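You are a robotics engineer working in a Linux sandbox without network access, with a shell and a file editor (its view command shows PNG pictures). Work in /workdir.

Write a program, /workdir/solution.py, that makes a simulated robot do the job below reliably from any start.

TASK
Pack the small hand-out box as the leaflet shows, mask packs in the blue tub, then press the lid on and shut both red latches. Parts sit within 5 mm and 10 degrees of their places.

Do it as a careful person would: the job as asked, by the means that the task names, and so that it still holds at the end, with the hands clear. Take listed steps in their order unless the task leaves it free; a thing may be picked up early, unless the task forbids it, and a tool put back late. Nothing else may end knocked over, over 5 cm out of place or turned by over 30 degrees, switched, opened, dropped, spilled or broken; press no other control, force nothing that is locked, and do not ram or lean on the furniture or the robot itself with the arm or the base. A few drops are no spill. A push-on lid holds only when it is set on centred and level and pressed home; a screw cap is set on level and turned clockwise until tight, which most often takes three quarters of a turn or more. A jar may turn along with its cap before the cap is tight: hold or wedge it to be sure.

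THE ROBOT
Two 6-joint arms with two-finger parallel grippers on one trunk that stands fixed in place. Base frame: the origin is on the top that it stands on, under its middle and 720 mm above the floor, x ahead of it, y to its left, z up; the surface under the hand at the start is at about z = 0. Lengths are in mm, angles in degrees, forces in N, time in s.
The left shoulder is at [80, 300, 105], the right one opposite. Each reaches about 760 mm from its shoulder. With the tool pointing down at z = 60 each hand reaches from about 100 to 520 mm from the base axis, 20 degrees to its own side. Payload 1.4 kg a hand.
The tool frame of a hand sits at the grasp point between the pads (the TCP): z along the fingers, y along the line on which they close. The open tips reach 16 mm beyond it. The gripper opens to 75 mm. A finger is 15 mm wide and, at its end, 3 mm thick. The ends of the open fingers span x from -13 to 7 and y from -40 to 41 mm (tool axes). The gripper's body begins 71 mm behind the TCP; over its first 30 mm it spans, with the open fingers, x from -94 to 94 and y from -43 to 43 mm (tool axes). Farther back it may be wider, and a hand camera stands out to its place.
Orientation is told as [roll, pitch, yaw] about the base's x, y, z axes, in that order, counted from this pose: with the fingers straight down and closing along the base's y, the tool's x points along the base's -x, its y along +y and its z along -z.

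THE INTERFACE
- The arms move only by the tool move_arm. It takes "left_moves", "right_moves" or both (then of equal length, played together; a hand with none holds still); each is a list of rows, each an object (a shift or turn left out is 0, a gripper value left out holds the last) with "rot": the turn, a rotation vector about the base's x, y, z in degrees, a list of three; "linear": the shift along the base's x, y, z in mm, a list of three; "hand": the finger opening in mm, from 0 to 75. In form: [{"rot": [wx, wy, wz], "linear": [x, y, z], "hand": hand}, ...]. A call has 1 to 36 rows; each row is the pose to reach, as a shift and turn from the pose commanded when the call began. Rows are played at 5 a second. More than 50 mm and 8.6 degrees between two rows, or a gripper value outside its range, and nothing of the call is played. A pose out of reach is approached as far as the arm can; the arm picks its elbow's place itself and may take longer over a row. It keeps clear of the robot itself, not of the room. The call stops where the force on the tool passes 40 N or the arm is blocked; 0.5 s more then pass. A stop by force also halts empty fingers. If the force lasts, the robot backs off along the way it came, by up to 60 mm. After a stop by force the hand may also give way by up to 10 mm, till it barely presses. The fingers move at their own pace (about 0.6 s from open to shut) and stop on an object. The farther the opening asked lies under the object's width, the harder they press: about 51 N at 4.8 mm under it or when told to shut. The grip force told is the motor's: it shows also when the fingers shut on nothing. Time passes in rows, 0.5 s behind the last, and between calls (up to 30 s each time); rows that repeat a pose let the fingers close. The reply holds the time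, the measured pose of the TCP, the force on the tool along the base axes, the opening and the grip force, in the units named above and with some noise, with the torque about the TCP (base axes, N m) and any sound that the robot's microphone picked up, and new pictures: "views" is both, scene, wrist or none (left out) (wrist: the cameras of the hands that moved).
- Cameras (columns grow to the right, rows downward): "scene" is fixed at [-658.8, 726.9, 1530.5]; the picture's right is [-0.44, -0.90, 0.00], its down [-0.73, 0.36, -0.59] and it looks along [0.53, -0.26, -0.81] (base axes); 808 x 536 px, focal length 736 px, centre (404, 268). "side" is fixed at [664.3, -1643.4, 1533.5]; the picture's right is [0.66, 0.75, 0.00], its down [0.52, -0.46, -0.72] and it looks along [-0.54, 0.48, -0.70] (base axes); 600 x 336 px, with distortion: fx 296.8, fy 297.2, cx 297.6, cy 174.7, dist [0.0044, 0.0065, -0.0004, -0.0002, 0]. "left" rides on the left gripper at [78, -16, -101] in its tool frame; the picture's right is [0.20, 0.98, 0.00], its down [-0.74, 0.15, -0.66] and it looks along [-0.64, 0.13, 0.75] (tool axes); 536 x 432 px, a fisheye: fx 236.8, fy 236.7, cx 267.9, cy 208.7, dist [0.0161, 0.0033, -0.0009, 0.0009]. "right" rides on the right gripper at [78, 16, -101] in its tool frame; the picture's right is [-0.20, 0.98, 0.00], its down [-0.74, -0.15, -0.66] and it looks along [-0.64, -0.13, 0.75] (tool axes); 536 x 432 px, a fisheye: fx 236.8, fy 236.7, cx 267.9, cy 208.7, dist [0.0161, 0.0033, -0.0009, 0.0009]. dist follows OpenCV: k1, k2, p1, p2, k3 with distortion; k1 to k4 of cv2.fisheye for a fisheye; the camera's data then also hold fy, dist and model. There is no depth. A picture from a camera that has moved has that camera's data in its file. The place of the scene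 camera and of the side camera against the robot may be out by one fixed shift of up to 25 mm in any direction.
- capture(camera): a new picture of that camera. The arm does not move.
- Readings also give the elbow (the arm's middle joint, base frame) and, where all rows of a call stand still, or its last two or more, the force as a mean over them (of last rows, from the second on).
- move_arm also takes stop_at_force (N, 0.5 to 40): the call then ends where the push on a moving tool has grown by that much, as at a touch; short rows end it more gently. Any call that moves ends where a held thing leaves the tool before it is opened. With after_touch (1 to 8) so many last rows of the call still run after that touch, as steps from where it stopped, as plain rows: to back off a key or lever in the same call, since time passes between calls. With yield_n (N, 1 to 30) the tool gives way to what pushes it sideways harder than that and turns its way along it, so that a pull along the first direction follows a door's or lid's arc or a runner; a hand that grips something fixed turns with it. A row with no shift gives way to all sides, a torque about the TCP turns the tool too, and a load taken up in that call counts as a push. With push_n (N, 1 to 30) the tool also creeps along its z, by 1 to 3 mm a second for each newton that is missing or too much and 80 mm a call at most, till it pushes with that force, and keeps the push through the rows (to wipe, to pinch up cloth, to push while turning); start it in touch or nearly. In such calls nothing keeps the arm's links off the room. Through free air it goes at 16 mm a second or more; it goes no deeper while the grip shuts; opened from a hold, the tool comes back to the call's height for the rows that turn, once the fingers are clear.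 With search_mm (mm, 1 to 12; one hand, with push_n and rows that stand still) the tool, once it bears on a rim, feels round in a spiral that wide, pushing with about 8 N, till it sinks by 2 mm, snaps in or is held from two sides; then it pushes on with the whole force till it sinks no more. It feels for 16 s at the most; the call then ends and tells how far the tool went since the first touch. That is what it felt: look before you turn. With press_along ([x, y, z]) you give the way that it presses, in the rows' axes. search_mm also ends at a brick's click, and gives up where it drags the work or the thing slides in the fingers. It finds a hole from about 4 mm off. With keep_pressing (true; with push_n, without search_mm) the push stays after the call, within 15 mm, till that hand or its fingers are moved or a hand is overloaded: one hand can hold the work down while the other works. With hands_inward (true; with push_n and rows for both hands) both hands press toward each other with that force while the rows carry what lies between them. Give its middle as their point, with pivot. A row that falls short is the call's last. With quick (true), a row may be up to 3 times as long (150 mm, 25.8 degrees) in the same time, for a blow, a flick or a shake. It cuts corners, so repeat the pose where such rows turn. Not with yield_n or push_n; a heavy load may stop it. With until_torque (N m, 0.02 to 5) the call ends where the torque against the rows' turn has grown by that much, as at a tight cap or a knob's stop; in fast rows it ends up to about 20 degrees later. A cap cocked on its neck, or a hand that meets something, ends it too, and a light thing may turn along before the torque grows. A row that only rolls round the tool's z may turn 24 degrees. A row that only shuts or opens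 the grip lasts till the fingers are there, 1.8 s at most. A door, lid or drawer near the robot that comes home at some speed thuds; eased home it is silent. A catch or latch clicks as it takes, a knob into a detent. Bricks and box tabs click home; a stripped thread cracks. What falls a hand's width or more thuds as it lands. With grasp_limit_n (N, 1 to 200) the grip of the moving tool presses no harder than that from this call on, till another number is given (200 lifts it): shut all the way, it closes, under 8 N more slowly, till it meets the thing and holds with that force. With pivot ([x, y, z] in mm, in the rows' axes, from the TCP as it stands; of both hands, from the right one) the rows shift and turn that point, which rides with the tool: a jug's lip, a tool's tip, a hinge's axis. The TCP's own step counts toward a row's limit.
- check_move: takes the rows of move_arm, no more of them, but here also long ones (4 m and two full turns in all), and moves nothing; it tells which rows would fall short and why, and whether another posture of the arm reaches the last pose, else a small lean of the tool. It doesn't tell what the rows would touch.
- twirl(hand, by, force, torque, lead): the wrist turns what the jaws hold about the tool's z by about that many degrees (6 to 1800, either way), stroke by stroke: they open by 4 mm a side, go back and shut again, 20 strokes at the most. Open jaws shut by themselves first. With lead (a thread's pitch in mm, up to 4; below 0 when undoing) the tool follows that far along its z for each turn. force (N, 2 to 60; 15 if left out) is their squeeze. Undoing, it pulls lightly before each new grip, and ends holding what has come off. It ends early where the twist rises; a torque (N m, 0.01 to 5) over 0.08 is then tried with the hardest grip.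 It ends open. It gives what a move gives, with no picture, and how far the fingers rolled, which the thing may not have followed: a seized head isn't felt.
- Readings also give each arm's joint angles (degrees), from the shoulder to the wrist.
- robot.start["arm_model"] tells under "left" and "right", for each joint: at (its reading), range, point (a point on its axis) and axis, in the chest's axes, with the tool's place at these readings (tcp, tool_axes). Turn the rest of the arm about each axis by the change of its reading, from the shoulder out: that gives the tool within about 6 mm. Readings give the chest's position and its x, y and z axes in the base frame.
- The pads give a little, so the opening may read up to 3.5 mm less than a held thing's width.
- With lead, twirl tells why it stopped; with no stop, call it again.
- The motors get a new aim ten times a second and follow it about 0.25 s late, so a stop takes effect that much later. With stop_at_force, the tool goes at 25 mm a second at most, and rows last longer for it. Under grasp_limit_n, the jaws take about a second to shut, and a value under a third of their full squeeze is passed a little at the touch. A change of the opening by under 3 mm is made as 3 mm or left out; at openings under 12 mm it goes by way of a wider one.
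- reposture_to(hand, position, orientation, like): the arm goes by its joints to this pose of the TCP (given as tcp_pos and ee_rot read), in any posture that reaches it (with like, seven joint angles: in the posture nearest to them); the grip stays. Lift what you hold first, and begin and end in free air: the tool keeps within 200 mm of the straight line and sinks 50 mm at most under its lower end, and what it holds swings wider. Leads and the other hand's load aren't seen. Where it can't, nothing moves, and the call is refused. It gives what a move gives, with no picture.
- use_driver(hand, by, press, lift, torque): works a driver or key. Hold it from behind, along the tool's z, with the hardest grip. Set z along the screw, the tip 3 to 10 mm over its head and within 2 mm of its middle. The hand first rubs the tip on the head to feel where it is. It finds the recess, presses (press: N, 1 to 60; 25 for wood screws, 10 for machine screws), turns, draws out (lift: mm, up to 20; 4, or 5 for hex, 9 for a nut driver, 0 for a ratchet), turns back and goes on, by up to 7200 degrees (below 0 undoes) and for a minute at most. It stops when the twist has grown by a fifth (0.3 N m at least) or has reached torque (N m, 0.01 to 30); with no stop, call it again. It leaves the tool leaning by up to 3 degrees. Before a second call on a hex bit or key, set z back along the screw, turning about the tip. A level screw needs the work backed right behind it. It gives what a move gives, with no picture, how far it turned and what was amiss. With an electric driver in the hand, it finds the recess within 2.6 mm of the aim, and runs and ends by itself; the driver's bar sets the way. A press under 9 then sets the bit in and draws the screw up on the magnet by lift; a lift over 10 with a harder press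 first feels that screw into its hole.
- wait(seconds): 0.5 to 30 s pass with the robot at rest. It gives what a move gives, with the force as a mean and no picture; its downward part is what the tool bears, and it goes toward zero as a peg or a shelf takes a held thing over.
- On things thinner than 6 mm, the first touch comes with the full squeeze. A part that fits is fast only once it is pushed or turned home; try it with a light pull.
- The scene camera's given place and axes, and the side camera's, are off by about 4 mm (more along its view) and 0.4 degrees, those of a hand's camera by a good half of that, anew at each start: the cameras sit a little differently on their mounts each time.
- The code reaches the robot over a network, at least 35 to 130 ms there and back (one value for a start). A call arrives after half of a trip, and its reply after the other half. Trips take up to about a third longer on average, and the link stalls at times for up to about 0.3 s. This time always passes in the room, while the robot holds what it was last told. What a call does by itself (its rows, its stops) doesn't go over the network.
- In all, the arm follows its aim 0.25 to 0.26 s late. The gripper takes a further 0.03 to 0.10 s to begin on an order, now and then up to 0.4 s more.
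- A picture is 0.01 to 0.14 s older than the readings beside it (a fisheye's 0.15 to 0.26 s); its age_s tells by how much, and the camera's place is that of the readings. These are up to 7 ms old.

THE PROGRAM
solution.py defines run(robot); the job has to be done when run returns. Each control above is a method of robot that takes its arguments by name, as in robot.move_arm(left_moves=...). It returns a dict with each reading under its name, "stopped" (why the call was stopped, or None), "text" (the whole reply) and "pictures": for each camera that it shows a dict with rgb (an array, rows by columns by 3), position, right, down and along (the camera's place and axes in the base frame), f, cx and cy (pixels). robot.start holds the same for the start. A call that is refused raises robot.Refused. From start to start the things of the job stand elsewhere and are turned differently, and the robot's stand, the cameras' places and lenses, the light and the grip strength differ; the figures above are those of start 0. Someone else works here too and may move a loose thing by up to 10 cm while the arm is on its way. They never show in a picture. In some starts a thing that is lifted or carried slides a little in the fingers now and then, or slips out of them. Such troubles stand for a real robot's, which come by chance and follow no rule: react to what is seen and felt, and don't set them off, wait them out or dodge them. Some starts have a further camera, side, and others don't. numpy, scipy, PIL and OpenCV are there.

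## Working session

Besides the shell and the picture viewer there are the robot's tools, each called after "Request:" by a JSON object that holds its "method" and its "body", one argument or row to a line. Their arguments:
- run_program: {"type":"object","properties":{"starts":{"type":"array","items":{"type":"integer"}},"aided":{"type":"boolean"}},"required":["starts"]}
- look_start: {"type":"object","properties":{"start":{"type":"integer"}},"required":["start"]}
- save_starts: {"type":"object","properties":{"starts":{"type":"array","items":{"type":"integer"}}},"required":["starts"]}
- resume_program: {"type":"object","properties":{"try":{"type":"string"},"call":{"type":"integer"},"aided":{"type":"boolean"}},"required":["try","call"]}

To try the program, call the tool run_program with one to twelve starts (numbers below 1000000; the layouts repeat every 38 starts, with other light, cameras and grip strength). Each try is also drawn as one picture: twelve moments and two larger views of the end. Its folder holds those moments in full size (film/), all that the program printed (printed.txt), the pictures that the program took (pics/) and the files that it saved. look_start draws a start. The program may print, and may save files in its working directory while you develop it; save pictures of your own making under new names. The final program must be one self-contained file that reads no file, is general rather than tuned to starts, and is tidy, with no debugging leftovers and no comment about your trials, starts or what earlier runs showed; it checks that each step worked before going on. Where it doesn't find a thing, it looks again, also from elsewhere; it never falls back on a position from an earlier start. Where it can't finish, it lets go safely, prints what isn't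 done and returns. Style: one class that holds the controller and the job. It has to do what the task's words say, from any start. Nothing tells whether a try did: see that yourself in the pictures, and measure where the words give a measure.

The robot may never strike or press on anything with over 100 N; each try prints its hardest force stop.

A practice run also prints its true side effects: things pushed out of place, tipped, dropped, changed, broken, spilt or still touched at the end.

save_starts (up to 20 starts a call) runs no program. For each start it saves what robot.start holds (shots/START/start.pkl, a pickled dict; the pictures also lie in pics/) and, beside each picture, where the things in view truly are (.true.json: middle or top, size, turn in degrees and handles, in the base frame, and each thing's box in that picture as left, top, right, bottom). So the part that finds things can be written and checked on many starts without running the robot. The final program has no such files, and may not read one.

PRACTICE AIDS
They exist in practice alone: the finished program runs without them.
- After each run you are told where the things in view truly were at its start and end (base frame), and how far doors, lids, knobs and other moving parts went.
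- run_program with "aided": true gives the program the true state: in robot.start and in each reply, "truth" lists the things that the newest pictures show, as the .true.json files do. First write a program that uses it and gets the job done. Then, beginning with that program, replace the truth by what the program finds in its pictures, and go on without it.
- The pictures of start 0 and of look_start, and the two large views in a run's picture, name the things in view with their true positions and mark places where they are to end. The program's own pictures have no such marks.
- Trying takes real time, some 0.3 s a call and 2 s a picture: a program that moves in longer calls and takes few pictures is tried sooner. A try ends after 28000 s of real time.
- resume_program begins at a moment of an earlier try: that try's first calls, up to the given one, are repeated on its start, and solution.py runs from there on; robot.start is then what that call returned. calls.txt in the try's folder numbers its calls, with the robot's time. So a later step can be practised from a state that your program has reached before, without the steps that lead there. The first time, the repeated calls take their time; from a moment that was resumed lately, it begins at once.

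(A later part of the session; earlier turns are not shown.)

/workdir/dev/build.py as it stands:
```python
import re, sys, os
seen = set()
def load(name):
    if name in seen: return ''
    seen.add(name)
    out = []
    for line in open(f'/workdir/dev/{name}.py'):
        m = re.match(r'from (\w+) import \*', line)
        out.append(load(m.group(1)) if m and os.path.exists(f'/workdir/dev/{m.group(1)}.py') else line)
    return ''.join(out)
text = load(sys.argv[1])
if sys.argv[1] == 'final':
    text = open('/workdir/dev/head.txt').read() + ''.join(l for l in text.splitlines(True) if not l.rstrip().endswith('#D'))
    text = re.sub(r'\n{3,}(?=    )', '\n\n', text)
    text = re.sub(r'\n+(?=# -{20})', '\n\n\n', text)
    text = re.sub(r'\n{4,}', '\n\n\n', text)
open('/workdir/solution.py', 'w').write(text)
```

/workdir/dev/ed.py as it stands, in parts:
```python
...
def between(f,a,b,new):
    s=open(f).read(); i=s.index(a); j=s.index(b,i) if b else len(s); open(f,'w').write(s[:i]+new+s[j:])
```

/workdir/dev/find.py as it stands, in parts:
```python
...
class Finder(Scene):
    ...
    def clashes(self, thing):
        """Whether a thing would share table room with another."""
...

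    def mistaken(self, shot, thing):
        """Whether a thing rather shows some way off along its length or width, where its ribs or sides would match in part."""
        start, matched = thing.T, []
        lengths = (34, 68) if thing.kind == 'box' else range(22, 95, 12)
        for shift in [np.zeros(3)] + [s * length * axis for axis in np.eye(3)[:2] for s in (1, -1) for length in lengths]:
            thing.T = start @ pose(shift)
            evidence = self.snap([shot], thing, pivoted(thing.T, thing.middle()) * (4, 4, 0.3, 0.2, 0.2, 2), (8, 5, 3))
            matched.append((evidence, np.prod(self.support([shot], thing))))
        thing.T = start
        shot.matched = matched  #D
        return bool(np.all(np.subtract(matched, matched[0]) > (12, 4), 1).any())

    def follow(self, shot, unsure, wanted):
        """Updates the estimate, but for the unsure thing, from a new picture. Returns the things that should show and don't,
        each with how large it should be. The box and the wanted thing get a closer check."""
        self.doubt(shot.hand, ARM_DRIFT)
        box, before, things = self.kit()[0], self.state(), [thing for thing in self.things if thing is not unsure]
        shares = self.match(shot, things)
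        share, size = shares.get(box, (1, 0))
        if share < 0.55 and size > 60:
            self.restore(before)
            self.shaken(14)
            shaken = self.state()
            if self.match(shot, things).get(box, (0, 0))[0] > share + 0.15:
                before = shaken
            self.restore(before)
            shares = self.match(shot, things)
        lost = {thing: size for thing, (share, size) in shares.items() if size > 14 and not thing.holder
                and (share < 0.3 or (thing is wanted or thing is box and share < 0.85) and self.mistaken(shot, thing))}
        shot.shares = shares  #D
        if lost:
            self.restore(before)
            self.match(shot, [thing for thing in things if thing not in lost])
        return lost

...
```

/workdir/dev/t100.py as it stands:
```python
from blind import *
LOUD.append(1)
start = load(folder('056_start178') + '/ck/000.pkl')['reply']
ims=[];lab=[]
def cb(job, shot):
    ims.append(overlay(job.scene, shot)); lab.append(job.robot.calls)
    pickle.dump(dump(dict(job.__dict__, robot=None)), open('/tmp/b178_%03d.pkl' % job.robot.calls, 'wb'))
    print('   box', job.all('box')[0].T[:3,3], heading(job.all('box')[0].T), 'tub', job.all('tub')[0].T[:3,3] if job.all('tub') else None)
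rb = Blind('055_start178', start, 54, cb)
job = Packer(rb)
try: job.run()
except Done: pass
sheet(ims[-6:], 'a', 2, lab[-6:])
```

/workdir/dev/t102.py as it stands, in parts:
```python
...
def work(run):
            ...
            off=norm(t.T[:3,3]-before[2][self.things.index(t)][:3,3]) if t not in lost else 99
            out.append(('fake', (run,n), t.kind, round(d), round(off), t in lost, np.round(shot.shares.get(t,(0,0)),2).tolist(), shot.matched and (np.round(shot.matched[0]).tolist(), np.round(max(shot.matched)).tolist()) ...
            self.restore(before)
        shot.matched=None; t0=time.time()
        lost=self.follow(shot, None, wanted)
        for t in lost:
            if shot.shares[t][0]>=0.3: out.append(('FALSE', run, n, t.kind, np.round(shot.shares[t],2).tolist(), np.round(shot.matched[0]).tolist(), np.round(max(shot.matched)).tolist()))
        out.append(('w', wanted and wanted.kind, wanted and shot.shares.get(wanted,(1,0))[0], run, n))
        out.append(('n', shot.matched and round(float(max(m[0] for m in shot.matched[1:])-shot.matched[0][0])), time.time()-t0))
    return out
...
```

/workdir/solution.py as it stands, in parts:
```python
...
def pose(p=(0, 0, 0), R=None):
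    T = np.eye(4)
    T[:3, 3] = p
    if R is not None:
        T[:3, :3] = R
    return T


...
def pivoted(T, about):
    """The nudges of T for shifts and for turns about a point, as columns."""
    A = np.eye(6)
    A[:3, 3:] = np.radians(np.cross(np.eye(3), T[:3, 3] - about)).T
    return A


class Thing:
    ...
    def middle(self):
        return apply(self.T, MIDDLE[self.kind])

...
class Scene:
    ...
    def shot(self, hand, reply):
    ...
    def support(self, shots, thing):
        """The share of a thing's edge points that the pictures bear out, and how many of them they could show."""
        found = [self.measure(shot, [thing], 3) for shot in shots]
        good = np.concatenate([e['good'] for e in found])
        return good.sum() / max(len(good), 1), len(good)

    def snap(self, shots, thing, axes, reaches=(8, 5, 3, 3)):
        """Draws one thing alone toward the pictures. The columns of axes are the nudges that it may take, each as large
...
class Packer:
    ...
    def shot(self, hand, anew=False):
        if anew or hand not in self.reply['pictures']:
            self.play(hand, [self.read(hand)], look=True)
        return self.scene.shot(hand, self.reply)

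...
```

View /workdir/dev/v/ends.png

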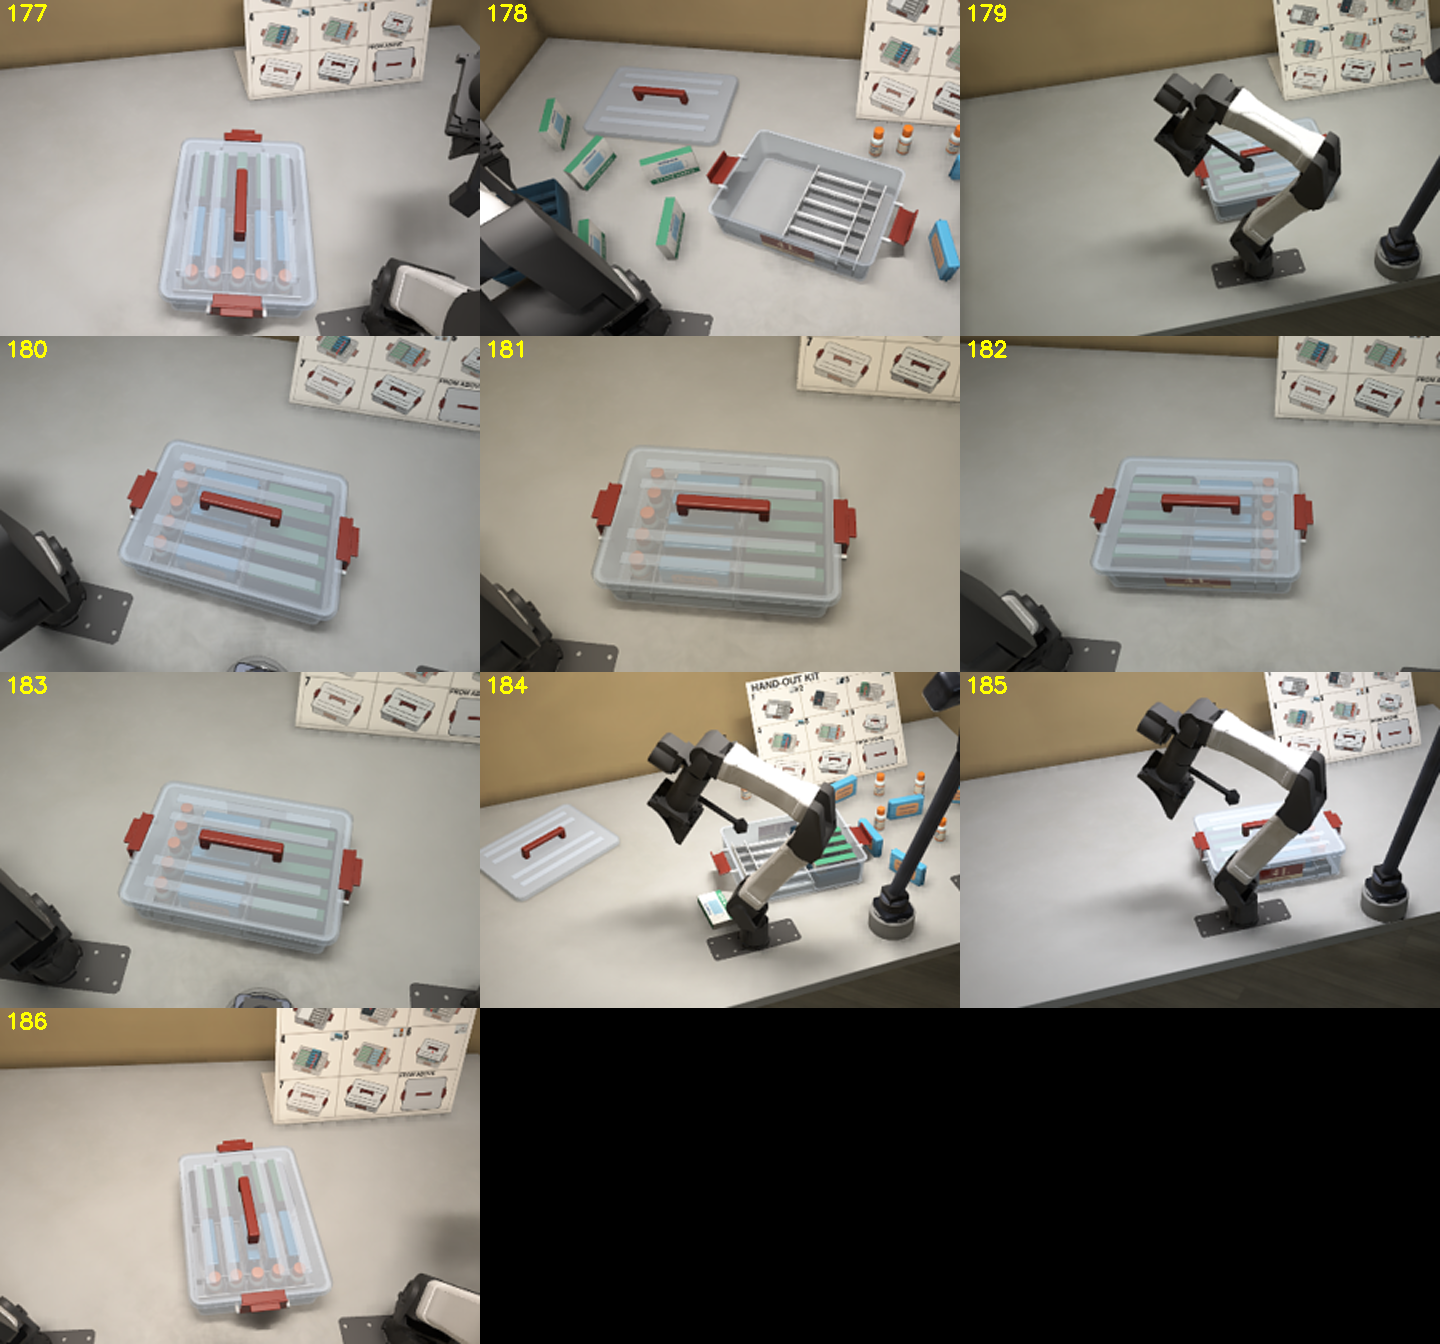

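```bash
cd /workdir/dev; PYTHONPATH=. python3 - <<'E'
from ed import *
between('find.py', '    def mistaken(self, shot, thing):', '    def follow(self, shot', '''    def mistaken(self, shot, thing):
        """Whether a thing rather shows some way off along its length or width, so that its ribs or sides match only in part."""
        start, lengths, matched = thing.T, (34, 68) if thing.kind == 'box' else range(22, 95, 12), []
        for shift in [np.zeros(3)] + [s * length * axis for axis in np.eye(3)[:2] for s in (1, -1) for length in lengths]:
            thing.T = start @ pose(shift)
            evidence = self.snap([shot], thing, pivoted(thing.T, thing.middle()) * (4, 4, 0.3, 0.2, 0.2, 2), (8, 5, 3))
            if not matched or thing.kind == 'box' or not self.clashes(thing):
                matched.append((evidence, np.prod(self.support([shot], thing))))
        thing.T = start
        shot.matched = matched  #D
        leads = np.subtract(matched, matched[0])
        return bool(np.any((leads[:, 0] > 11 + matched[0][1] / 20) & (leads[:, 1] > 4)))

''')
E
sed -i "s/round(float(max(m\[0\] for m in shot.matched\[1:\])-shot.matched\[0\]\[0\]))/(round(float(max([m[0] for m in shot.matched[1:]]+[-99])-shot.matched[0][0])), round(float(shot.matched[0][1])), wanted and wanted.kind, run[2:], n)/" t102.py
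python3 build.py final; python3 t94.py; cp ../solution.py /tmp/final_v2.py; diff /tmp/final_v1.py /tmp/final_v2.py; python3 t100.py 2>&1 | sed -n '19,26p' | cut -c1-200
```

```text
146
1078,1080c1078,1092
<     def follow(self, shot, unsure):
<         """Updates the estimate, but for the unsure things, from a new picture.
<         Returns the things that should show and don't, each with how large it should be."""
---
>     def mistaken(self, shot, thing):
>         """Whether a thing rather shows some way off along its length or width, so that its ribs or sides match only in part."""
>         start, lengths, matched = thing.T, (34, 68) if thing.kind == 'box' else range(22, 95, 12), []
>         for shift in [np.zeros(3)] + [s * length * axis for axis in np.eye(3)[:2] for s in (1, -1) for length in lengths]:
>             thing.T = start @ pose(shift)
>             evidence = self.snap([shot], thing, pivoted(thing.T, thing.middle()) * (4, 4, 0.3, 0.2, 0.2, 2), (8, 5, 3))
>             if not matched or thing.kind == 'box' or not self.clashes(thing):
>                 matched.append((evidence, np.prod(self.support([shot], thing))))
>         thing.T = start
>         leads = np.subtract(matched, matched[0])
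>         return bool(np.any((leads[:, 0] > 11 + matched[0][1] / 20) & (leads[:, 1] > 4)))
> 
>     def follow(self, shot, unsure, wanted):
>         """Updates the estimate, but for the unsure thing, from a new picture. Returns the things that should show and don't,
>         each with how large it should be. The box and the wanted thing get a closer check."""
1093c1105,1106
<         lost = {thing: size for thing, (share, size) in shares.items() if share < 0.3 and size > 14 and not thing.holder}
---
>         lost = {thing: size for thing, (share, size) in shares.items() if size > 14 and not thing.holder
>                 and (share < 0.3 or (thing is wanted or thing is box and share < 0.85) and self.mistaken(shot, thing))}
1180c1193
< DRAG_LEANS = {'lid': (0, -12, 12, -24, 24, -34, 34, -44, 44), 'box': (0,)}
---
> DRAG_LEANS = {'lid': (0, -12, 12, -24, 24, -34, 34, -44, 44), 'box': (0,), 'mask': (0, -15, 15), 'wipes': (0, -15, 15)}
1196c1209
<     A bar, which has no wall below it, is taken less deep when the hand leans."""
---
>     A bar, which has no wall below it, is taken less deep when the hand leans. With no thickness, the fingers stay shut."""
1207a1221,1222
>         if not self.thickness:
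>             return 0
1230a1246,1248
> # Ways to stand the shut fingers on a pack that lies flat.
> TOUCHES = {kind: [Grip((x, thickness / 2 + 4, 28), rx(-90), t, 0, abs(x) / 25, 0, f) for t in TILTS[2:-2:2] for f in range(0, 360, 20)
>                   for x in (0, -25, 25)] for kind, thickness in PACKS.items()}
1641c1659
<     def slide(self, thing, ends, onward):
---
>     def slide(self, thing, ends, onward, grips=None):
1643c1661
<         kind, found = thing.kind, []
---
>         grips, found = grips or GRIPS[thing.kind], []
1645c1663
<             take, starts, leans = self.takes(hand, thing, GRIPS[kind], DRAG_LEANS[kind])
---
>             take, starts, leans = self.takes(hand, thing, grips, DRAG_LEANS[thing.kind])
1647c1665
<                 tools = ends @ starts[g] @ GRIPS[kind][g].leaned(leans[g])
---
>                 tools = ends @ starts[g] @ grips[g].leaned(leans[g])
1650c1668
<                 found.append(Carry(total[p], hand, thing, GRIPS[kind][g], leans[g], starts[g], ends[p], starts[g], drag=True))
---
>                 found.append(Carry(total[p], hand, thing, grips[g], leans[g], starts[g], ends[p], starts[g], drag=True))
1652a1671,1680
>     def draw_out(self, pack):
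>         """The cheapest way to draw a pack that lies flat to where it can be picked up."""
>         room, holds, points = Room(self.standing(pack)), HOLDS[pack.kind][0], thing_points(pack, np.eye(4))
>         moves = np.array([length * rz(a)[:, 0] for a in range(0, 360, 20) for length in range(45, 146, 20)])
>         ways = np.array([[pose(share * move) @ pack.T for share in np.linspace(0, 1, 9)] for move in moves])
>         clear = room.clearance(raised(ways.reshape(-1, 4, 4), 9), points).reshape(len(ways), -1)
>         takes = np.min([self.options(hand, pack.kind, holds, ways[:, -1], room, range(len(holds)), 75, 25).min((1, 2)) for hand in SIDE], 0)
>         onward = np.where(clear.min(1) > min(clear[0, 0], 0) - 2, takes + norm(moves) / 50 - clear[:, -1] / 4, np.inf)
>         return self.slide(pack, ways[:, -1], onward, TOUCHES[pack.kind])
> 
1655c1683
<         only picked up, and so is a thing that stands in the way of one that can't be got at."""
---
>         only picked up or drawn into the open. A thing that stands in the way of one that can't be got at is picked up too."""
1664a1693,1694
>             best = cheapest([self.draw_out(t) for t in things if t.kind in PACKS and abs(t.T[2, 1]) > 0.8 and not self.in_box(t)])
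>         if best.cost == np.inf:
1944c1974
<             lost = self.scene.follow(shot, unsure)
---
>             lost = self.scene.follow(shot, unsure, wanted)
2262c2292
<         """Stands a carried thing on the table near by."""
---
>         """Stands a carried thing on the table near by. One that keeps giving trouble is then looked for anew."""
2266a2297,2298
>         if sum(thing.tries.values()) > 1 and thing in self.scene.things:
>             self.forget(thing, thing.T)
2309a2342,2351
>     def draw_out(self, carry):
>         """Draws a pack that lies flat over the table, under the fingertips. It is then to be looked for."""
>         hand, move = carry.hand, (carry.place @ inv(carry.thing.T))[:3, 3]
>         if self.reach(carry):
>             self.glide(hand, raised(self.tool(hand), -12), 3, gently=0)
>             start = self.read(hand)
>             self.play(hand, paced([start, pose(move + 15 * unit(move)) @ start], 0.15), push_n=4, press_along=[0, 0, -1])
>             self.lift(hand, 35)
>             self.forget(carry.thing, carry.place)
> 
2335a2378,2380
>             return
>         if carry.thing.fallen():
>             self.draw_out(carry)
28 0 ==== tub left 5.2 lean 12 at [ 54. -18.  37.] [568.9 158.7] -> [-79.   0.   4.] 
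PIC 31 [ 3.7 -1.2  3.2 -0.7 -0.8 -0.6]
31 0 doubt [('tub', 103)]
PIC 33 [ 13.4  -5.  -39.3   1.    1.1   0.1]
33 0 doubt [('tub', 118)]
33 0 look [-0.1  0.  -0.1 -0.1 -0.1 -0. ] bo0.61/128 tu0.53/118 LOST
   box [312.4  70.1  -0. ] -103.20194794019078 tub [568.9 158.8  -0.1]
33 0 SETBACK the tub is not where it was 
```

```bash
cd /workdir/dev; sed -i 's/Pool(2)/Pool(1)/' t102.py; (OMP_NUM_THREADS=1 OPENBLAS_NUM_THREADS=1 nice -n 19 timeout 1300 python3 t102.py 050_start169 053_start173 054_start170 054_start174 054_start168 057_start184 > /tmp/t102.out 2>&1 &); cmp ../solution.py /tmp/final_v2.py && echo same
```

```text
same
```

Request:
{"method": "run_program", "body": {
  "starts": [187,188,189,191,192,193,194,195,196,197]
}}

```text
start 187: the program ran to its end; ended at 1113 s after 364 calls; force stops 0; side effects: none; picture: runs/058_start187/film.png
truly, at the start (base frame, mm): hand-out box middle [290.0, 155.0, 38.0], turned 179.0 degrees; mask tub middle [583.0, 213.0, 22.0], turned 10.0 degrees; face mask pack middle [234.0, 424.0, 28.0], turned -36.0 degrees; pocket wipes pack middle [239.0, 1.0, 28.0], turned -7.0 degrees; pocket gel bottle middle [251.0, -181.0, 33.0], turned -86.0 degrees; face mask pack middle [375.0, 416.0, 28.0], turned 157.0 degrees; pocket wipes pack middle [294.0, -370.0, 28.0], turned 5.0 degrees; pocket gel bottle middle [292.0, -127.0, 33.0], turned 74.0 degrees; face mask pack middle [194.0, 768.0, 28.0], turned 103.0 degrees; pocket wipes pack middle [483.0, -236.0, 28.0], turned 125.0 degrees; pocket gel bottle middle [399.0, -275.0, 33.0], turned 33.0 degrees; face mask pack middle [132.0, 604.0, 28.0], turned -23.0 degrees; pocket wipes pack middle [337.0, -194.0, 28.0], turned -3.0 degrees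; pocket gel bottle middle [457.0, -125.0, 33.0], turned 139.0 degrees; face mask pack middle [285.0, 746.0, 28.0], turned -10.0 degrees; pocket wipes pack middle [310.0, -279.0, 28.0], turned 131.0 degrees
truly, at the end (base frame, mm): hand-out box middle [289.0, 155.0, 38.0], turned -180.0 degrees; mask tub middle [367.0, 158.0, 26.0], turned 0.0 degrees; face mask pack middle [366.0, 157.0, 36.0], turned 1.0 degrees; pocket wipes pack middle [256.0, 189.0, 32.0], turned 0.0 degrees; pocket gel bottle middle [185.0, 156.0, 37.0], turned -19.0 degrees; face mask pack middle [367.0, 193.0, 36.0], turned -179.0 degrees; pocket wipes pack middle [255.0, 121.0, 32.0], turned 0.0 degrees; pocket gel bottle middle [187.0, 86.0, 37.0], turned 133.0 degrees; face mask pack middle [369.0, 91.0, 36.0], turned 1.0 degrees; pocket wipes pack middle [256.0, 224.0, 32.0], turned 0.0 degrees; pocket gel bottle middle [185.0, 121.0, 37.0], turned 124.0 degrees; face mask pack middle [366.0, 123.0, 36.0], turned -180.0 degrees; pocket wipes pack middle [254.0, 157.0, 32.0], turned 0.0 degrees; pocket gel bottle middle [184.0, 189.0, 37.0], turned -158.0 degrees; face mask pack middle [366.0, 228.0, 36.0], turned 1.0 degrees; pocket wipes pack middle [257.0, 87.0, 32.0], turned -180.0 degrees
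Setback: a wipes slipped out of the fingers
Setback: the lid is not where it was
The box is packed and shut.

start 188: the program ran to its end; ended at 1024 s after 322 calls; force stops 0; side effects: none; picture: runs/058_start188/film.png
truly, at the start (base frame, mm): hand-out box middle [333.0, -1.0, 38.0], turned -87.0 degrees; mask tub middle [617.0, 83.0, 22.0], turned 91.0 degrees; face mask pack middle [183.0, 248.0, 28.0], turned -70.0 degrees; pocket wipes pack middle [510.0, -371.0, 28.0], turned 57.0 degrees; pocket gel bottle middle [393.0, -367.0, 33.0], turned -169.0 degrees; face mask pack middle [338.0, 269.0, 28.0], turned 177.0 degrees; pocket wipes pack middle [517.0, -154.0, 28.0], turned -150.0 degrees; pocket gel bottle middle [309.0, -346.0, 33.0], turned -132.0 degrees; face mask pack middle [398.0, 488.0, 28.0], turned -94.0 degrees; pocket wipes pack middle [398.0, -241.0, 28.0], turned 125.0 degrees; pocket gel bottle middle [531.0, -229.0, 33.0], turned -95.0 degrees; face mask pack middle [320.0, 370.0, 28.0], turned 11.0 degrees; pocket wipes pack middle [225.0, -278.0, 28.0], turned -15.0 degrees; pocket gel bottle middle [351.0, -435.0, 33.0], turned -86.0 degrees; face mask pack middle [192.0, 496.0, 28.0], turned 75.0 degrees; pocket wipes pack middle [155.0, -485.0, 28.0], turned 149.0 degrees
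truly, at the end (base frame, mm): hand-out box middle [332.0, 4.0, 38.0], turned -87.0 degrees; mask tub middle [324.0, 84.0, 26.0], turned 93.0 degrees; face mask pack middle [392.0, 89.0, 36.0], turned -87.0 degrees; pocket wipes pack middle [265.0, -31.0, 32.0], turned 92.0 degrees; pocket gel bottle middle [372.0, -97.0, 37.0], turned -154.0 degrees; face mask pack middle [325.0, 83.0, 36.0], turned 93.0 degrees; pocket wipes pack middle [367.0, -25.0, 32.0], turned -87.0 degrees; pocket gel bottle middle [270.0, -101.0, 37.0], turned -24.0 degrees; face mask pack middle [255.0, 80.0, 36.0], turned 93.0 degrees; pocket wipes pack middle [333.0, -27.0, 32.0], turned -87.0 degrees; pocket gel bottle middle [405.0, -95.0, 37.0], turned 1.0 degrees; face mask pack middle [289.0, 82.0, 36.0], turned -87.0 degrees; pocket wipes pack middle [401.0, -25.0, 32.0], turned 94.0 degrees; pocket gel bottle middle [338.0, -100.0, 37.0], turned -53.0 degrees; face mask pack middle [358.0, 84.0, 36.0], turned -87.0 degrees; pocket wipes pack middle [299.0, -29.0, 32.0], turned -87.0 degrees
Setback: the lid is not where it was
Setback: the lid is not where it was
The box is packed and shut.

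start 189: the program ran to its end; ended at 888 s after 299 calls; force stops 0; side effects: none; picture: runs/058_start189/film.png
truly, at the start (base frame, mm): hand-out box middle [271.0, 20.0, 38.0], turned 81.0 degrees; mask tub middle [497.0, 31.0, 22.0], turned -1.0 degrees; face mask pack middle [476.0, 222.0, 28.0], turned -11.0 degrees; pocket wipes pack middle [227.0, -218.0, 28.0], turned -21.0 degrees; pocket gel bottle middle [408.0, -284.0, 33.0], turned -9.0 degrees; face mask pack middle [274.0, 265.0, 28.0], turned 101.0 degrees; pocket wipes pack middle [262.0, -500.0, 28.0], turned -152.0 degrees; pocket gel bottle middle [486.0, -115.0, 33.0], turned 135.0 degrees; face mask pack middle [195.0, 536.0, 28.0], turned -170.0 degrees; pocket wipes pack middle [470.0, -434.0, 28.0], turned 77.0 degrees; pocket gel bottle middle [365.0, -218.0, 33.0], turned -4.0 degrees; face mask pack middle [365.0, 367.0, 28.0], turned -23.0 degrees; pocket wipes pack middle [333.0, -323.0, 28.0], turned 56.0 degrees; pocket gel bottle middle [508.0, -194.0, 33.0], turned -90.0 degrees; face mask pack middle [194.0, 278.0, 28.0], turned 85.0 degrees; pocket wipes pack middle [223.0, -339.0, 28.0], turned 180.0 degrees
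truly, at the end (base frame, mm): hand-out box middle [268.0, 17.0, 38.0], turned 81.0 degrees; mask tub middle [253.0, -61.0, 26.0], turned -99.0 degrees; face mask pack middle [286.0, -68.0, 36.0], turned -99.0 degrees; pocket wipes pack middle [239.0, 53.0, 32.0], turned 81.0 degrees; pocket gel bottle middle [217.0, 130.0, 37.0], turned 77.0 degrees; face mask pack middle [185.0, -50.0, 36.0], turned 81.0 degrees; pocket wipes pack middle [306.0, 42.0, 32.0], turned -99.0 degrees; pocket gel bottle middle [351.0, 107.0, 37.0], turned -177.0 degrees; face mask pack middle [253.0, -62.0, 36.0], turned 82.0 degrees; pocket wipes pack middle [205.0, 58.0, 32.0], turned -99.0 degrees; pocket gel bottle middle [251.0, 124.0, 37.0], turned 67.0 degrees; face mask pack middle [219.0, -54.0, 36.0], turned -99.0 degrees; pocket wipes pack middle [272.0, 47.0, 32.0], turned 81.0 degrees; pocket gel bottle middle [319.0, 113.0, 37.0], turned -26.0 degrees; face mask pack middle [319.0, -70.0, 36.0], turned 81.0 degrees; pocket wipes pack middle [339.0, 37.0, 32.0], turned -99.0 degrees
The box is packed and shut.

start 191: the program ran to its end; ended at 950 s after 324 calls; force stops 0; side effects: none; picture: runs/058_start191/film.png
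truly, at the start (base frame, mm): hand-out box middle [298.0, 96.0, 38.0], turned -18.0 degrees; mask tub middle [667.0, 122.0, 22.0], turned -76.0 degrees; face mask pack middle [280.0, 291.0, 28.0], turned 4.0 degrees; pocket wipes pack middle [475.0, -177.0, 28.0], turned -112.0 degrees; pocket gel bottle middle [540.0, -72.0, 33.0], turned 86.0 degrees; face mask pack middle [552.0, 259.0, 28.0], turned -138.0 degrees; pocket wipes pack middle [202.0, -153.0, 28.0], turned -118.0 degrees; pocket gel bottle middle [550.0, -141.0, 33.0], turned -71.0 degrees; face mask pack middle [244.0, 458.0, 28.0], turned -25.0 degrees; pocket wipes pack middle [307.0, -205.0, 28.0], turned 11.0 degrees; pocket gel bottle middle [456.0, -416.0, 33.0], turned 26.0 degrees; face mask pack middle [415.0, 303.0, 28.0], turned 152.0 degrees; pocket wipes pack middle [439.0, -291.0, 28.0], turned 158.0 degrees; pocket gel bottle middle [351.0, -134.0, 33.0], turned 2.0 degrees; face mask pack middle [254.0, 353.0, 28.0], turned 9.0 degrees; pocket wipes pack middle [355.0, -446.0, 28.0], turned 137.0 degrees
truly, at the end (base frame, mm): hand-out box middle [298.0, 93.0, 38.0], turned -19.0 degrees; mask tub middle [224.0, 122.0, 26.0], turned 160.0 degrees; face mask pack middle [237.0, 153.0, 36.0], turned -19.0 degrees; pocket wipes pack middle [350.0, 147.0, 32.0], turned -18.0 degrees; pocket gel bottle middle [418.0, 125.0, 37.0], turned 130.0 degrees; face mask pack middle [200.0, 57.0, 36.0], turned 160.0 degrees; pocket wipes pack middle [340.0, 115.0, 32.0], turned -19.0 degrees; pocket gel bottle middle [406.0, 93.0, 37.0], turned -3.0 degrees; face mask pack middle [246.0, 186.0, 36.0], turned -19.0 degrees; pocket wipes pack middle [318.0, 51.0, 32.0], turned -19.0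 degrees; pocket gel bottle middle [372.0, -5.0, 37.0], turned 114.0 degrees; face mask pack middle [215.0, 89.0, 36.0], turned 160.0 degrees; pocket wipes pack middle [306.0, 19.0, 32.0], turned 161.0 degrees; pocket gel bottle middle [384.0, 27.0, 37.0], turned -15.0 degrees; face mask pack middle [224.0, 122.0, 36.0], turned -19.0 degrees; pocket wipes pack middle [329.0, 83.0, 32.0], turned 161.0 degrees
The box is packed and shut.

start 192: the program ran to its end; ended at 935 s after 316 calls; force stops 0; side effects: none; picture: runs/058_start192/film.png
truly, at the start (base frame, mm): hand-out box middle [320.0, 0.0, 38.0], turned -84.0 degrees; mask tub middle [571.0, 86.0, 22.0], turned -173.0 degrees; face mask pack middle [334.0, 208.0, 28.0], turned 167.0 degrees; pocket wipes pack middle [463.0, -222.0, 28.0], turned 1.0 degrees; pocket gel bottle middle [488.0, -154.0, 33.0], turned 127.0 degrees; face mask pack middle [336.0, 265.0, 28.0], turned 2.0 degrees; pocket wipes pack middle [315.0, -244.0, 28.0], turned -83.0 degrees; pocket gel bottle middle [454.0, -319.0, 33.0], turned 87.0 degrees; face mask pack middle [224.0, 455.0, 28.0], turned -57.0 degrees; pocket wipes pack middle [329.0, -364.0, 28.0], turned 80.0 degrees; pocket gel bottle middle [450.0, -367.0, 33.0], turned 56.0 degrees; face mask pack middle [138.0, 222.0, 28.0], turned -92.0 degrees; pocket wipes pack middle [398.0, -347.0, 28.0], turned -96.0 degrees; pocket gel bottle middle [466.0, -517.0, 33.0], turned 86.0 degrees; face mask pack middle [353.0, 417.0, 28.0], turned -74.0 degrees; pocket wipes pack middle [273.0, -537.0, 28.0], turned 91.0 degrees
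truly, at the end (base frame, mm): hand-out box middle [317.0, 6.0, 38.0], turned -84.0 degrees; mask tub middle [311.0, 84.0, 26.0], turned -84.0 degrees; face mask pack middle [244.0, 78.0, 36.0], turned 96.0 degrees; pocket wipes pack middle [320.0, -26.0, 32.0], turned 95.0 degrees; pocket gel bottle middle [327.0, -96.0, 37.0], turned -148.0 degrees; face mask pack middle [277.0, 79.0, 36.0], turned -84.0 degrees; pocket wipes pack middle [387.0, -19.0, 32.0], turned -84.0 degrees; pocket gel bottle middle [260.0, -105.0, 37.0], turned -179.0 degrees; face mask pack middle [310.0, 83.0, 36.0], turned 96.0 degrees; pocket wipes pack middle [353.0, -22.0, 32.0], turned -84.0 degrees; pocket gel bottle middle [293.0, -100.0, 37.0], turned 165.0 degrees; face mask pack middle [378.0, 90.0, 36.0], turned -84.0 degrees; pocket wipes pack middle [253.0, -36.0, 32.0], turned -85.0 degrees; pocket gel bottle middle [362.0, -94.0, 37.0], turned 132.0 degrees; face mask pack middle [344.0, 88.0, 36.0], turned 96.0 degrees; pocket wipes pack middle [286.0, -33.0, 32.0], turned -84.0 degrees
The box is packed and shut.

start 193: the program ran to its end; ended at 880 s after 299 calls; force stops 0; side effects: none; picture: runs/058_start193/film.png
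truly, at the start (base frame, mm): hand-out box middle [275.0, 5.0, 38.0], turned -84.0 degrees; mask tub middle [528.0, 49.0, 22.0], turned 160.0 degrees; face mask pack middle [195.0, 203.0, 28.0], turned 176.0 degrees; pocket wipes pack middle [471.0, -215.0, 28.0], turned -152.0 degrees; pocket gel bottle middle [487.0, -327.0, 33.0], turned 21.0 degrees; face mask pack middle [330.0, 292.0, 28.0], turned 21.0 degrees; pocket wipes pack middle [170.0, -250.0, 28.0], turned -172.0 degrees; pocket gel bottle middle [449.0, -434.0, 33.0], turned -21.0 degrees; face mask pack middle [302.0, 345.0, 28.0], turned 2.0 degrees; pocket wipes pack middle [206.0, -513.0, 28.0], turned -45.0 degrees; pocket gel bottle middle [540.0, -348.0, 33.0], turned -177.0 degrees; face mask pack middle [351.0, 546.0, 28.0], turned -92.0 degrees; pocket wipes pack middle [287.0, -305.0, 28.0], turned 154.0 degrees; pocket gel bottle middle [321.0, -464.0, 33.0], turned -95.0 degrees; face mask pack middle [171.0, 371.0, 28.0], turned -9.0 degrees; pocket wipes pack middle [406.0, -567.0, 28.0], turned -27.0 degrees
truly, at the end (base frame, mm): hand-out box middle [273.0, 10.0, 38.0], turned -84.0 degrees; mask tub middle [262.0, 87.0, 26.0], turned -84.0 degrees; face mask pack middle [193.0, 82.0, 36.0], turned 96.0 degrees; pocket wipes pack middle [309.0, -18.0, 32.0], turned -84.0 degrees; pocket gel bottle middle [352.0, -86.0, 37.0], turned 28.0 degrees; face mask pack middle [262.0, 86.0, 36.0], turned -84.0 degrees; pocket wipes pack middle [343.0, -15.0, 32.0], turned -84.0 degrees; pocket gel bottle middle [317.0, -91.0, 37.0], turned 3.0 degrees; face mask pack middle [227.0, 84.0, 36.0], turned -84.0 degrees; pocket wipes pack middle [242.0, -25.0, 32.0], turned 95.0 degrees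; pocket gel bottle middle [215.0, -99.0, 37.0], turned -78.0 degrees; face mask pack middle [295.0, 90.0, 36.0], turned 96.0 degrees; pocket wipes pack middle [276.0, -23.0, 32.0], turned -84.0 degrees; pocket gel bottle middle [249.0, -97.0, 37.0], turned 36.0 degrees; face mask pack middle [330.0, 95.0, 36.0], turned -84.0 degrees; pocket wipes pack middle [209.0, -29.0, 32.0], turned 96.0 degrees
The box is packed and shut.

start 194: the program ran to its end; ended at 909 s after 299 calls; force stops 0; side effects: none; picture: runs/058_start194/film.png
truly, at the start (base frame, mm): hand-out box middle [248.0, 17.0, 38.0], turned 102.0 degrees; mask tub middle [631.0, 37.0, 22.0], turned 133.0 degrees; face mask pack middle [305.0, 237.0, 28.0], turned -14.0 degrees; pocket wipes pack middle [404.0, -267.0, 28.0], turned 59.0 degrees; pocket gel bottle middle [461.0, 64.0, 33.0], turned -175.0 degrees; face mask pack middle [319.0, 288.0, 28.0], turned -6.0 degrees; pocket wipes pack middle [234.0, -328.0, 28.0], turned 68.0 degrees; pocket gel bottle middle [414.0, -415.0, 33.0], turned 14.0 degrees; face mask pack middle [331.0, 404.0, 28.0], turned -60.0 degrees; pocket wipes pack middle [480.0, -409.0, 28.0], turned 61.0 degrees; pocket gel bottle middle [422.0, -45.0, 33.0], turned -113.0 degrees; face mask pack middle [338.0, 558.0, 28.0], turned 119.0 degrees; pocket wipes pack middle [531.0, -193.0, 28.0], turned -77.0 degrees; pocket gel bottle middle [478.0, -202.0, 33.0], turned -110.0 degrees; face mask pack middle [149.0, 410.0, 28.0], turned 128.0 degrees; pocket wipes pack middle [313.0, -425.0, 28.0], turned -169.0 degrees
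truly, at the end (base frame, mm): hand-out box middle [249.0, 15.0, 38.0], turned 103.0 degrees; mask tub middle [268.0, -64.0, 26.0], turned 103.0 degrees; face mask pack middle [268.0, -65.0, 36.0], turned -77.0 degrees; pocket wipes pack middle [241.0, 45.0, 32.0], turned 102.0 degrees; pocket gel bottle middle [226.0, 114.0, 37.0], turned 140.0 degrees; face mask pack middle [233.0, -71.0, 36.0], turned -77.0 degrees; pocket wipes pack middle [274.0, 52.0, 32.0], turned 103.0 degrees; pocket gel bottle middle [192.0, 109.0, 37.0], turned 130.0 degrees; face mask pack middle [202.0, -81.0, 36.0], turned -77.0 degrees; pocket wipes pack middle [177.0, 31.0, 32.0], turned 102.0 degrees; pocket gel bottle middle [292.0, 128.0, 37.0], turned -146.0 degrees; face mask pack middle [301.0, -58.0, 36.0], turned -77.0 degrees; pocket wipes pack middle [308.0, 60.0, 32.0], turned -78.0 degrees; pocket gel bottle middle [259.0, 123.0, 37.0], turned -20.0 degrees; face mask pack middle [335.0, -50.0, 36.0], turned -77.0 degrees; pocket wipes pack middle [208.0, 38.0, 32.0], turned -78.0 degrees
The box is packed and shut.

start 195: the program ran to its end; ended at 1018 s after 346 calls; force stops 0; side effects: none; picture: runs/058_start195/film.png
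truly, at the start (base frame, mm): hand-out box middle [243.0, -66.0, 38.0], turned 11.0 degrees; mask tub middle [556.0, -68.0, 22.0], turned 177.0 degrees; face mask pack middle [425.0, 134.0, 28.0], turned -5.0 degrees; pocket wipes pack middle [483.0, -449.0, 28.0], turned -74.0 degrees; pocket gel bottle middle [351.0, -424.0, 33.0], turned 8.0 degrees; face mask pack middle [384.0, 217.0, 28.0], turned 15.0 degrees; pocket wipes pack middle [430.0, -301.0, 28.0], turned 89.0 degrees; pocket gel bottle middle [234.0, -310.0, 33.0], turned 47.0 degrees; face mask pack middle [219.0, 186.0, 28.0], turned 147.0 degrees; pocket wipes pack middle [343.0, -294.0, 28.0], turned -63.0 degrees; pocket gel bottle middle [457.0, -621.0, 33.0], turned 73.0 degrees; face mask pack middle [432.0, 391.0, 28.0], turned 64.0 degrees; pocket wipes pack middle [221.0, -457.0, 28.0], turned -118.0 degrees; pocket gel bottle middle [512.0, -299.0, 33.0], turned 127.0 degrees; face mask pack middle [175.0, 309.0, 28.0], turned 64.0 degrees; pocket wipes pack middle [250.0, -653.0, 28.0], turned -165.0 degrees
truly, at the end (base frame, mm): hand-out box middle [248.0, -64.0, 38.0], turned 13.0 degrees; mask tub middle [169.0, -80.0, 26.0], turned 12.0 degrees; face mask pack middle [171.0, -79.0, 36.0], turned 12.0 degrees; pocket wipes pack middle [265.0, 10.0, 32.0], turned 13.0 degrees; pocket gel bottle middle [357.0, -75.0, 37.0], turned 39.0 degrees; face mask pack middle [156.0, -12.0, 36.0], turned 12.0 degrees; pocket wipes pack middle [295.0, -123.0, 32.0], turned 12.0 degrees; pocket gel bottle middle [364.0, -108.0, 37.0], turned 109.0 degrees; face mask pack middle [164.0, -46.0, 36.0], turned -167.0 degrees; pocket wipes pack middle [288.0, -89.0, 32.0], turned 12.0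 degrees; pocket gel bottle middle [336.0, 25.0, 37.0], turned 114.0 degrees; face mask pack middle [178.0, -113.0, 36.0], turned 12.0 degrees; pocket wipes pack middle [280.0, -57.0, 32.0], turned 12.0 degrees; pocket gel bottle middle [340.0, -8.0, 37.0], turned 141.0 degrees; face mask pack middle [186.0, -147.0, 36.0], turned 12.0 degrees; pocket wipes pack middle [273.0, -24.0, 32.0], turned -168.0 degrees
Setback: a mask would not go in
The box is packed and shut.

start 196: the program ran to its end; ended at 890 s after 297 calls; force stops 0; side effects: none; picture: runs/058_start196/film.png
truly, at the start (base frame, mm): hand-out box middle [302.0, 112.0, 38.0], turned -87.0 degrees; mask tub middle [630.0, 115.0, 22.0], turned 159.0 degrees; face mask pack middle [303.0, 334.0, 28.0], turned 20.0 degrees; pocket wipes pack middle [249.0, -115.0, 28.0], turned 143.0 degrees; pocket gel bottle middle [420.0, -368.0, 33.0], turned 66.0 degrees; face mask pack middle [300.0, 390.0, 28.0], turned 3.0 degrees; pocket wipes pack middle [482.0, -272.0, 28.0], turned -92.0 degrees; pocket gel bottle middle [419.0, -121.0, 33.0], turned 120.0 degrees; face mask pack middle [277.0, 452.0, 28.0], turned 4.0 degrees; pocket wipes pack middle [311.0, -212.0, 28.0], turned 143.0 degrees; pocket gel bottle middle [505.0, -153.0, 33.0], turned 66.0 degrees; face mask pack middle [329.0, 522.0, 28.0], turned 0.0 degrees; pocket wipes pack middle [433.0, -447.0, 28.0], turned -130.0 degrees; pocket gel bottle middle [408.0, -180.0, 33.0], turned 7.0 degrees; face mask pack middle [234.0, 585.0, 28.0], turned -23.0 degrees; pocket wipes pack middle [298.0, -377.0, 28.0], turned -107.0 degrees
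truly, at the end (base frame, mm): hand-out box middle [300.0, 112.0, 38.0], turned -87.0 degrees; mask tub middle [293.0, 192.0, 26.0], turned -87.0 degrees; face mask pack middle [361.0, 196.0, 36.0], turned -87.0 degrees; pocket wipes pack middle [269.0, 78.0, 32.0], turned 93.0 degrees; pocket gel bottle middle [271.0, 8.0, 37.0], turned 163.0 degrees; face mask pack middle [259.0, 189.0, 36.0], turned -87.0 degrees; pocket wipes pack middle [371.0, 80.0, 32.0], turned -87.0 degrees; pocket gel bottle middle [237.0, 6.0, 37.0], turned -177.0 degrees; face mask pack middle [294.0, 190.0, 36.0], turned -87.0 degrees; pocket wipes pack middle [302.0, 77.0, 32.0], turned -87.0 degrees; pocket gel bottle middle [339.0, 12.0, 37.0], turned 145.0 degrees; face mask pack middle [327.0, 192.0, 36.0], turned -87.0 degrees; pocket wipes pack middle [233.0, 73.0, 32.0], turned -87.0 degrees; pocket gel bottle middle [305.0, 11.0, 37.0], turned 86.0 degrees; face mask pack middle [225.0, 189.0, 36.0], turned -87.0 degrees; pocket wipes pack middle [336.0, 79.0, 32.0], turned 93.0 degrees
The box is packed and shut.

start 197: the program ran to its end; ended at 919 s after 307 calls; force stops 0; side effects: none; picture: runs/058_start197/film.png
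truly, at the start (base frame, mm): hand-out box middle [264.0, 143.0, 38.0], turned 94.0 degrees; mask tub middle [653.0, 259.0, 22.0], turned 163.0 degrees; face mask pack middle [397.0, 514.0, 28.0], turned -89.0 degrees; pocket wipes pack middle [464.0, 185.0, 28.0], turned 8.0 degrees; pocket gel bottle middle [474.0, -187.0, 33.0], turned -97.0 degrees; face mask pack middle [227.0, 374.0, 28.0], turned 16.0 degrees; pocket wipes pack middle [480.0, -20.0, 28.0], turned 133.0 degrees; pocket gel bottle middle [344.0, -109.0, 33.0], turned 71.0 degrees; face mask pack middle [264.0, 484.0, 28.0], turned 101.0 degrees; pocket wipes pack middle [324.0, -251.0, 28.0], turned 87.0 degrees; pocket gel bottle middle [141.0, -194.0, 33.0], turned -28.0 degrees; face mask pack middle [166.0, 675.0, 28.0], turned -19.0 degrees; pocket wipes pack middle [401.0, -267.0, 28.0], turned -61.0 degrees; pocket gel bottle middle [480.0, -132.0, 33.0], turned 136.0 degrees; face mask pack middle [394.0, 710.0, 28.0], turned 80.0 degrees; pocket wipes pack middle [191.0, -122.0, 28.0], turned -14.0 degrees
truly, at the end (base frame, mm): hand-out box middle [264.0, 128.0, 38.0], turned 92.0 degrees; mask tub middle [266.0, 46.0, 26.0], turned 92.0 degrees; face mask pack middle [265.0, 46.0, 36.0], turned 92.0 degrees; pocket wipes pack middle [229.0, 158.0, 32.0], turned -87.0 degrees; pocket gel bottle middle [260.0, 232.0, 37.0], turned -39.0 degrees; face mask pack middle [199.0, 43.0, 36.0], turned -87.0 degrees; pocket wipes pack middle [297.0, 161.0, 32.0], turned 93.0 degrees; pocket gel bottle middle [294.0, 232.0, 37.0], turned 45.0 degrees; face mask pack middle [232.0, 43.0, 36.0], turned -87.0 degrees; pocket wipes pack middle [332.0, 162.0, 32.0], turned 92.0 degrees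; pocket gel bottle middle [328.0, 234.0, 37.0], turned 97.0 degrees; face mask pack middle [300.0, 46.0, 36.0], turned 92.0 degrees; pocket wipes pack middle [195.0, 158.0, 32.0], turned 93.0 degrees; pocket gel bottle middle [192.0, 229.0, 37.0], turned -162.0 degrees; face mask pack middle [333.0, 47.0, 36.0], turned -88.0 degrees; pocket wipes pack middle [263.0, 159.0, 32.0], turned -87.0 degrees
The box is packed and shut.
```

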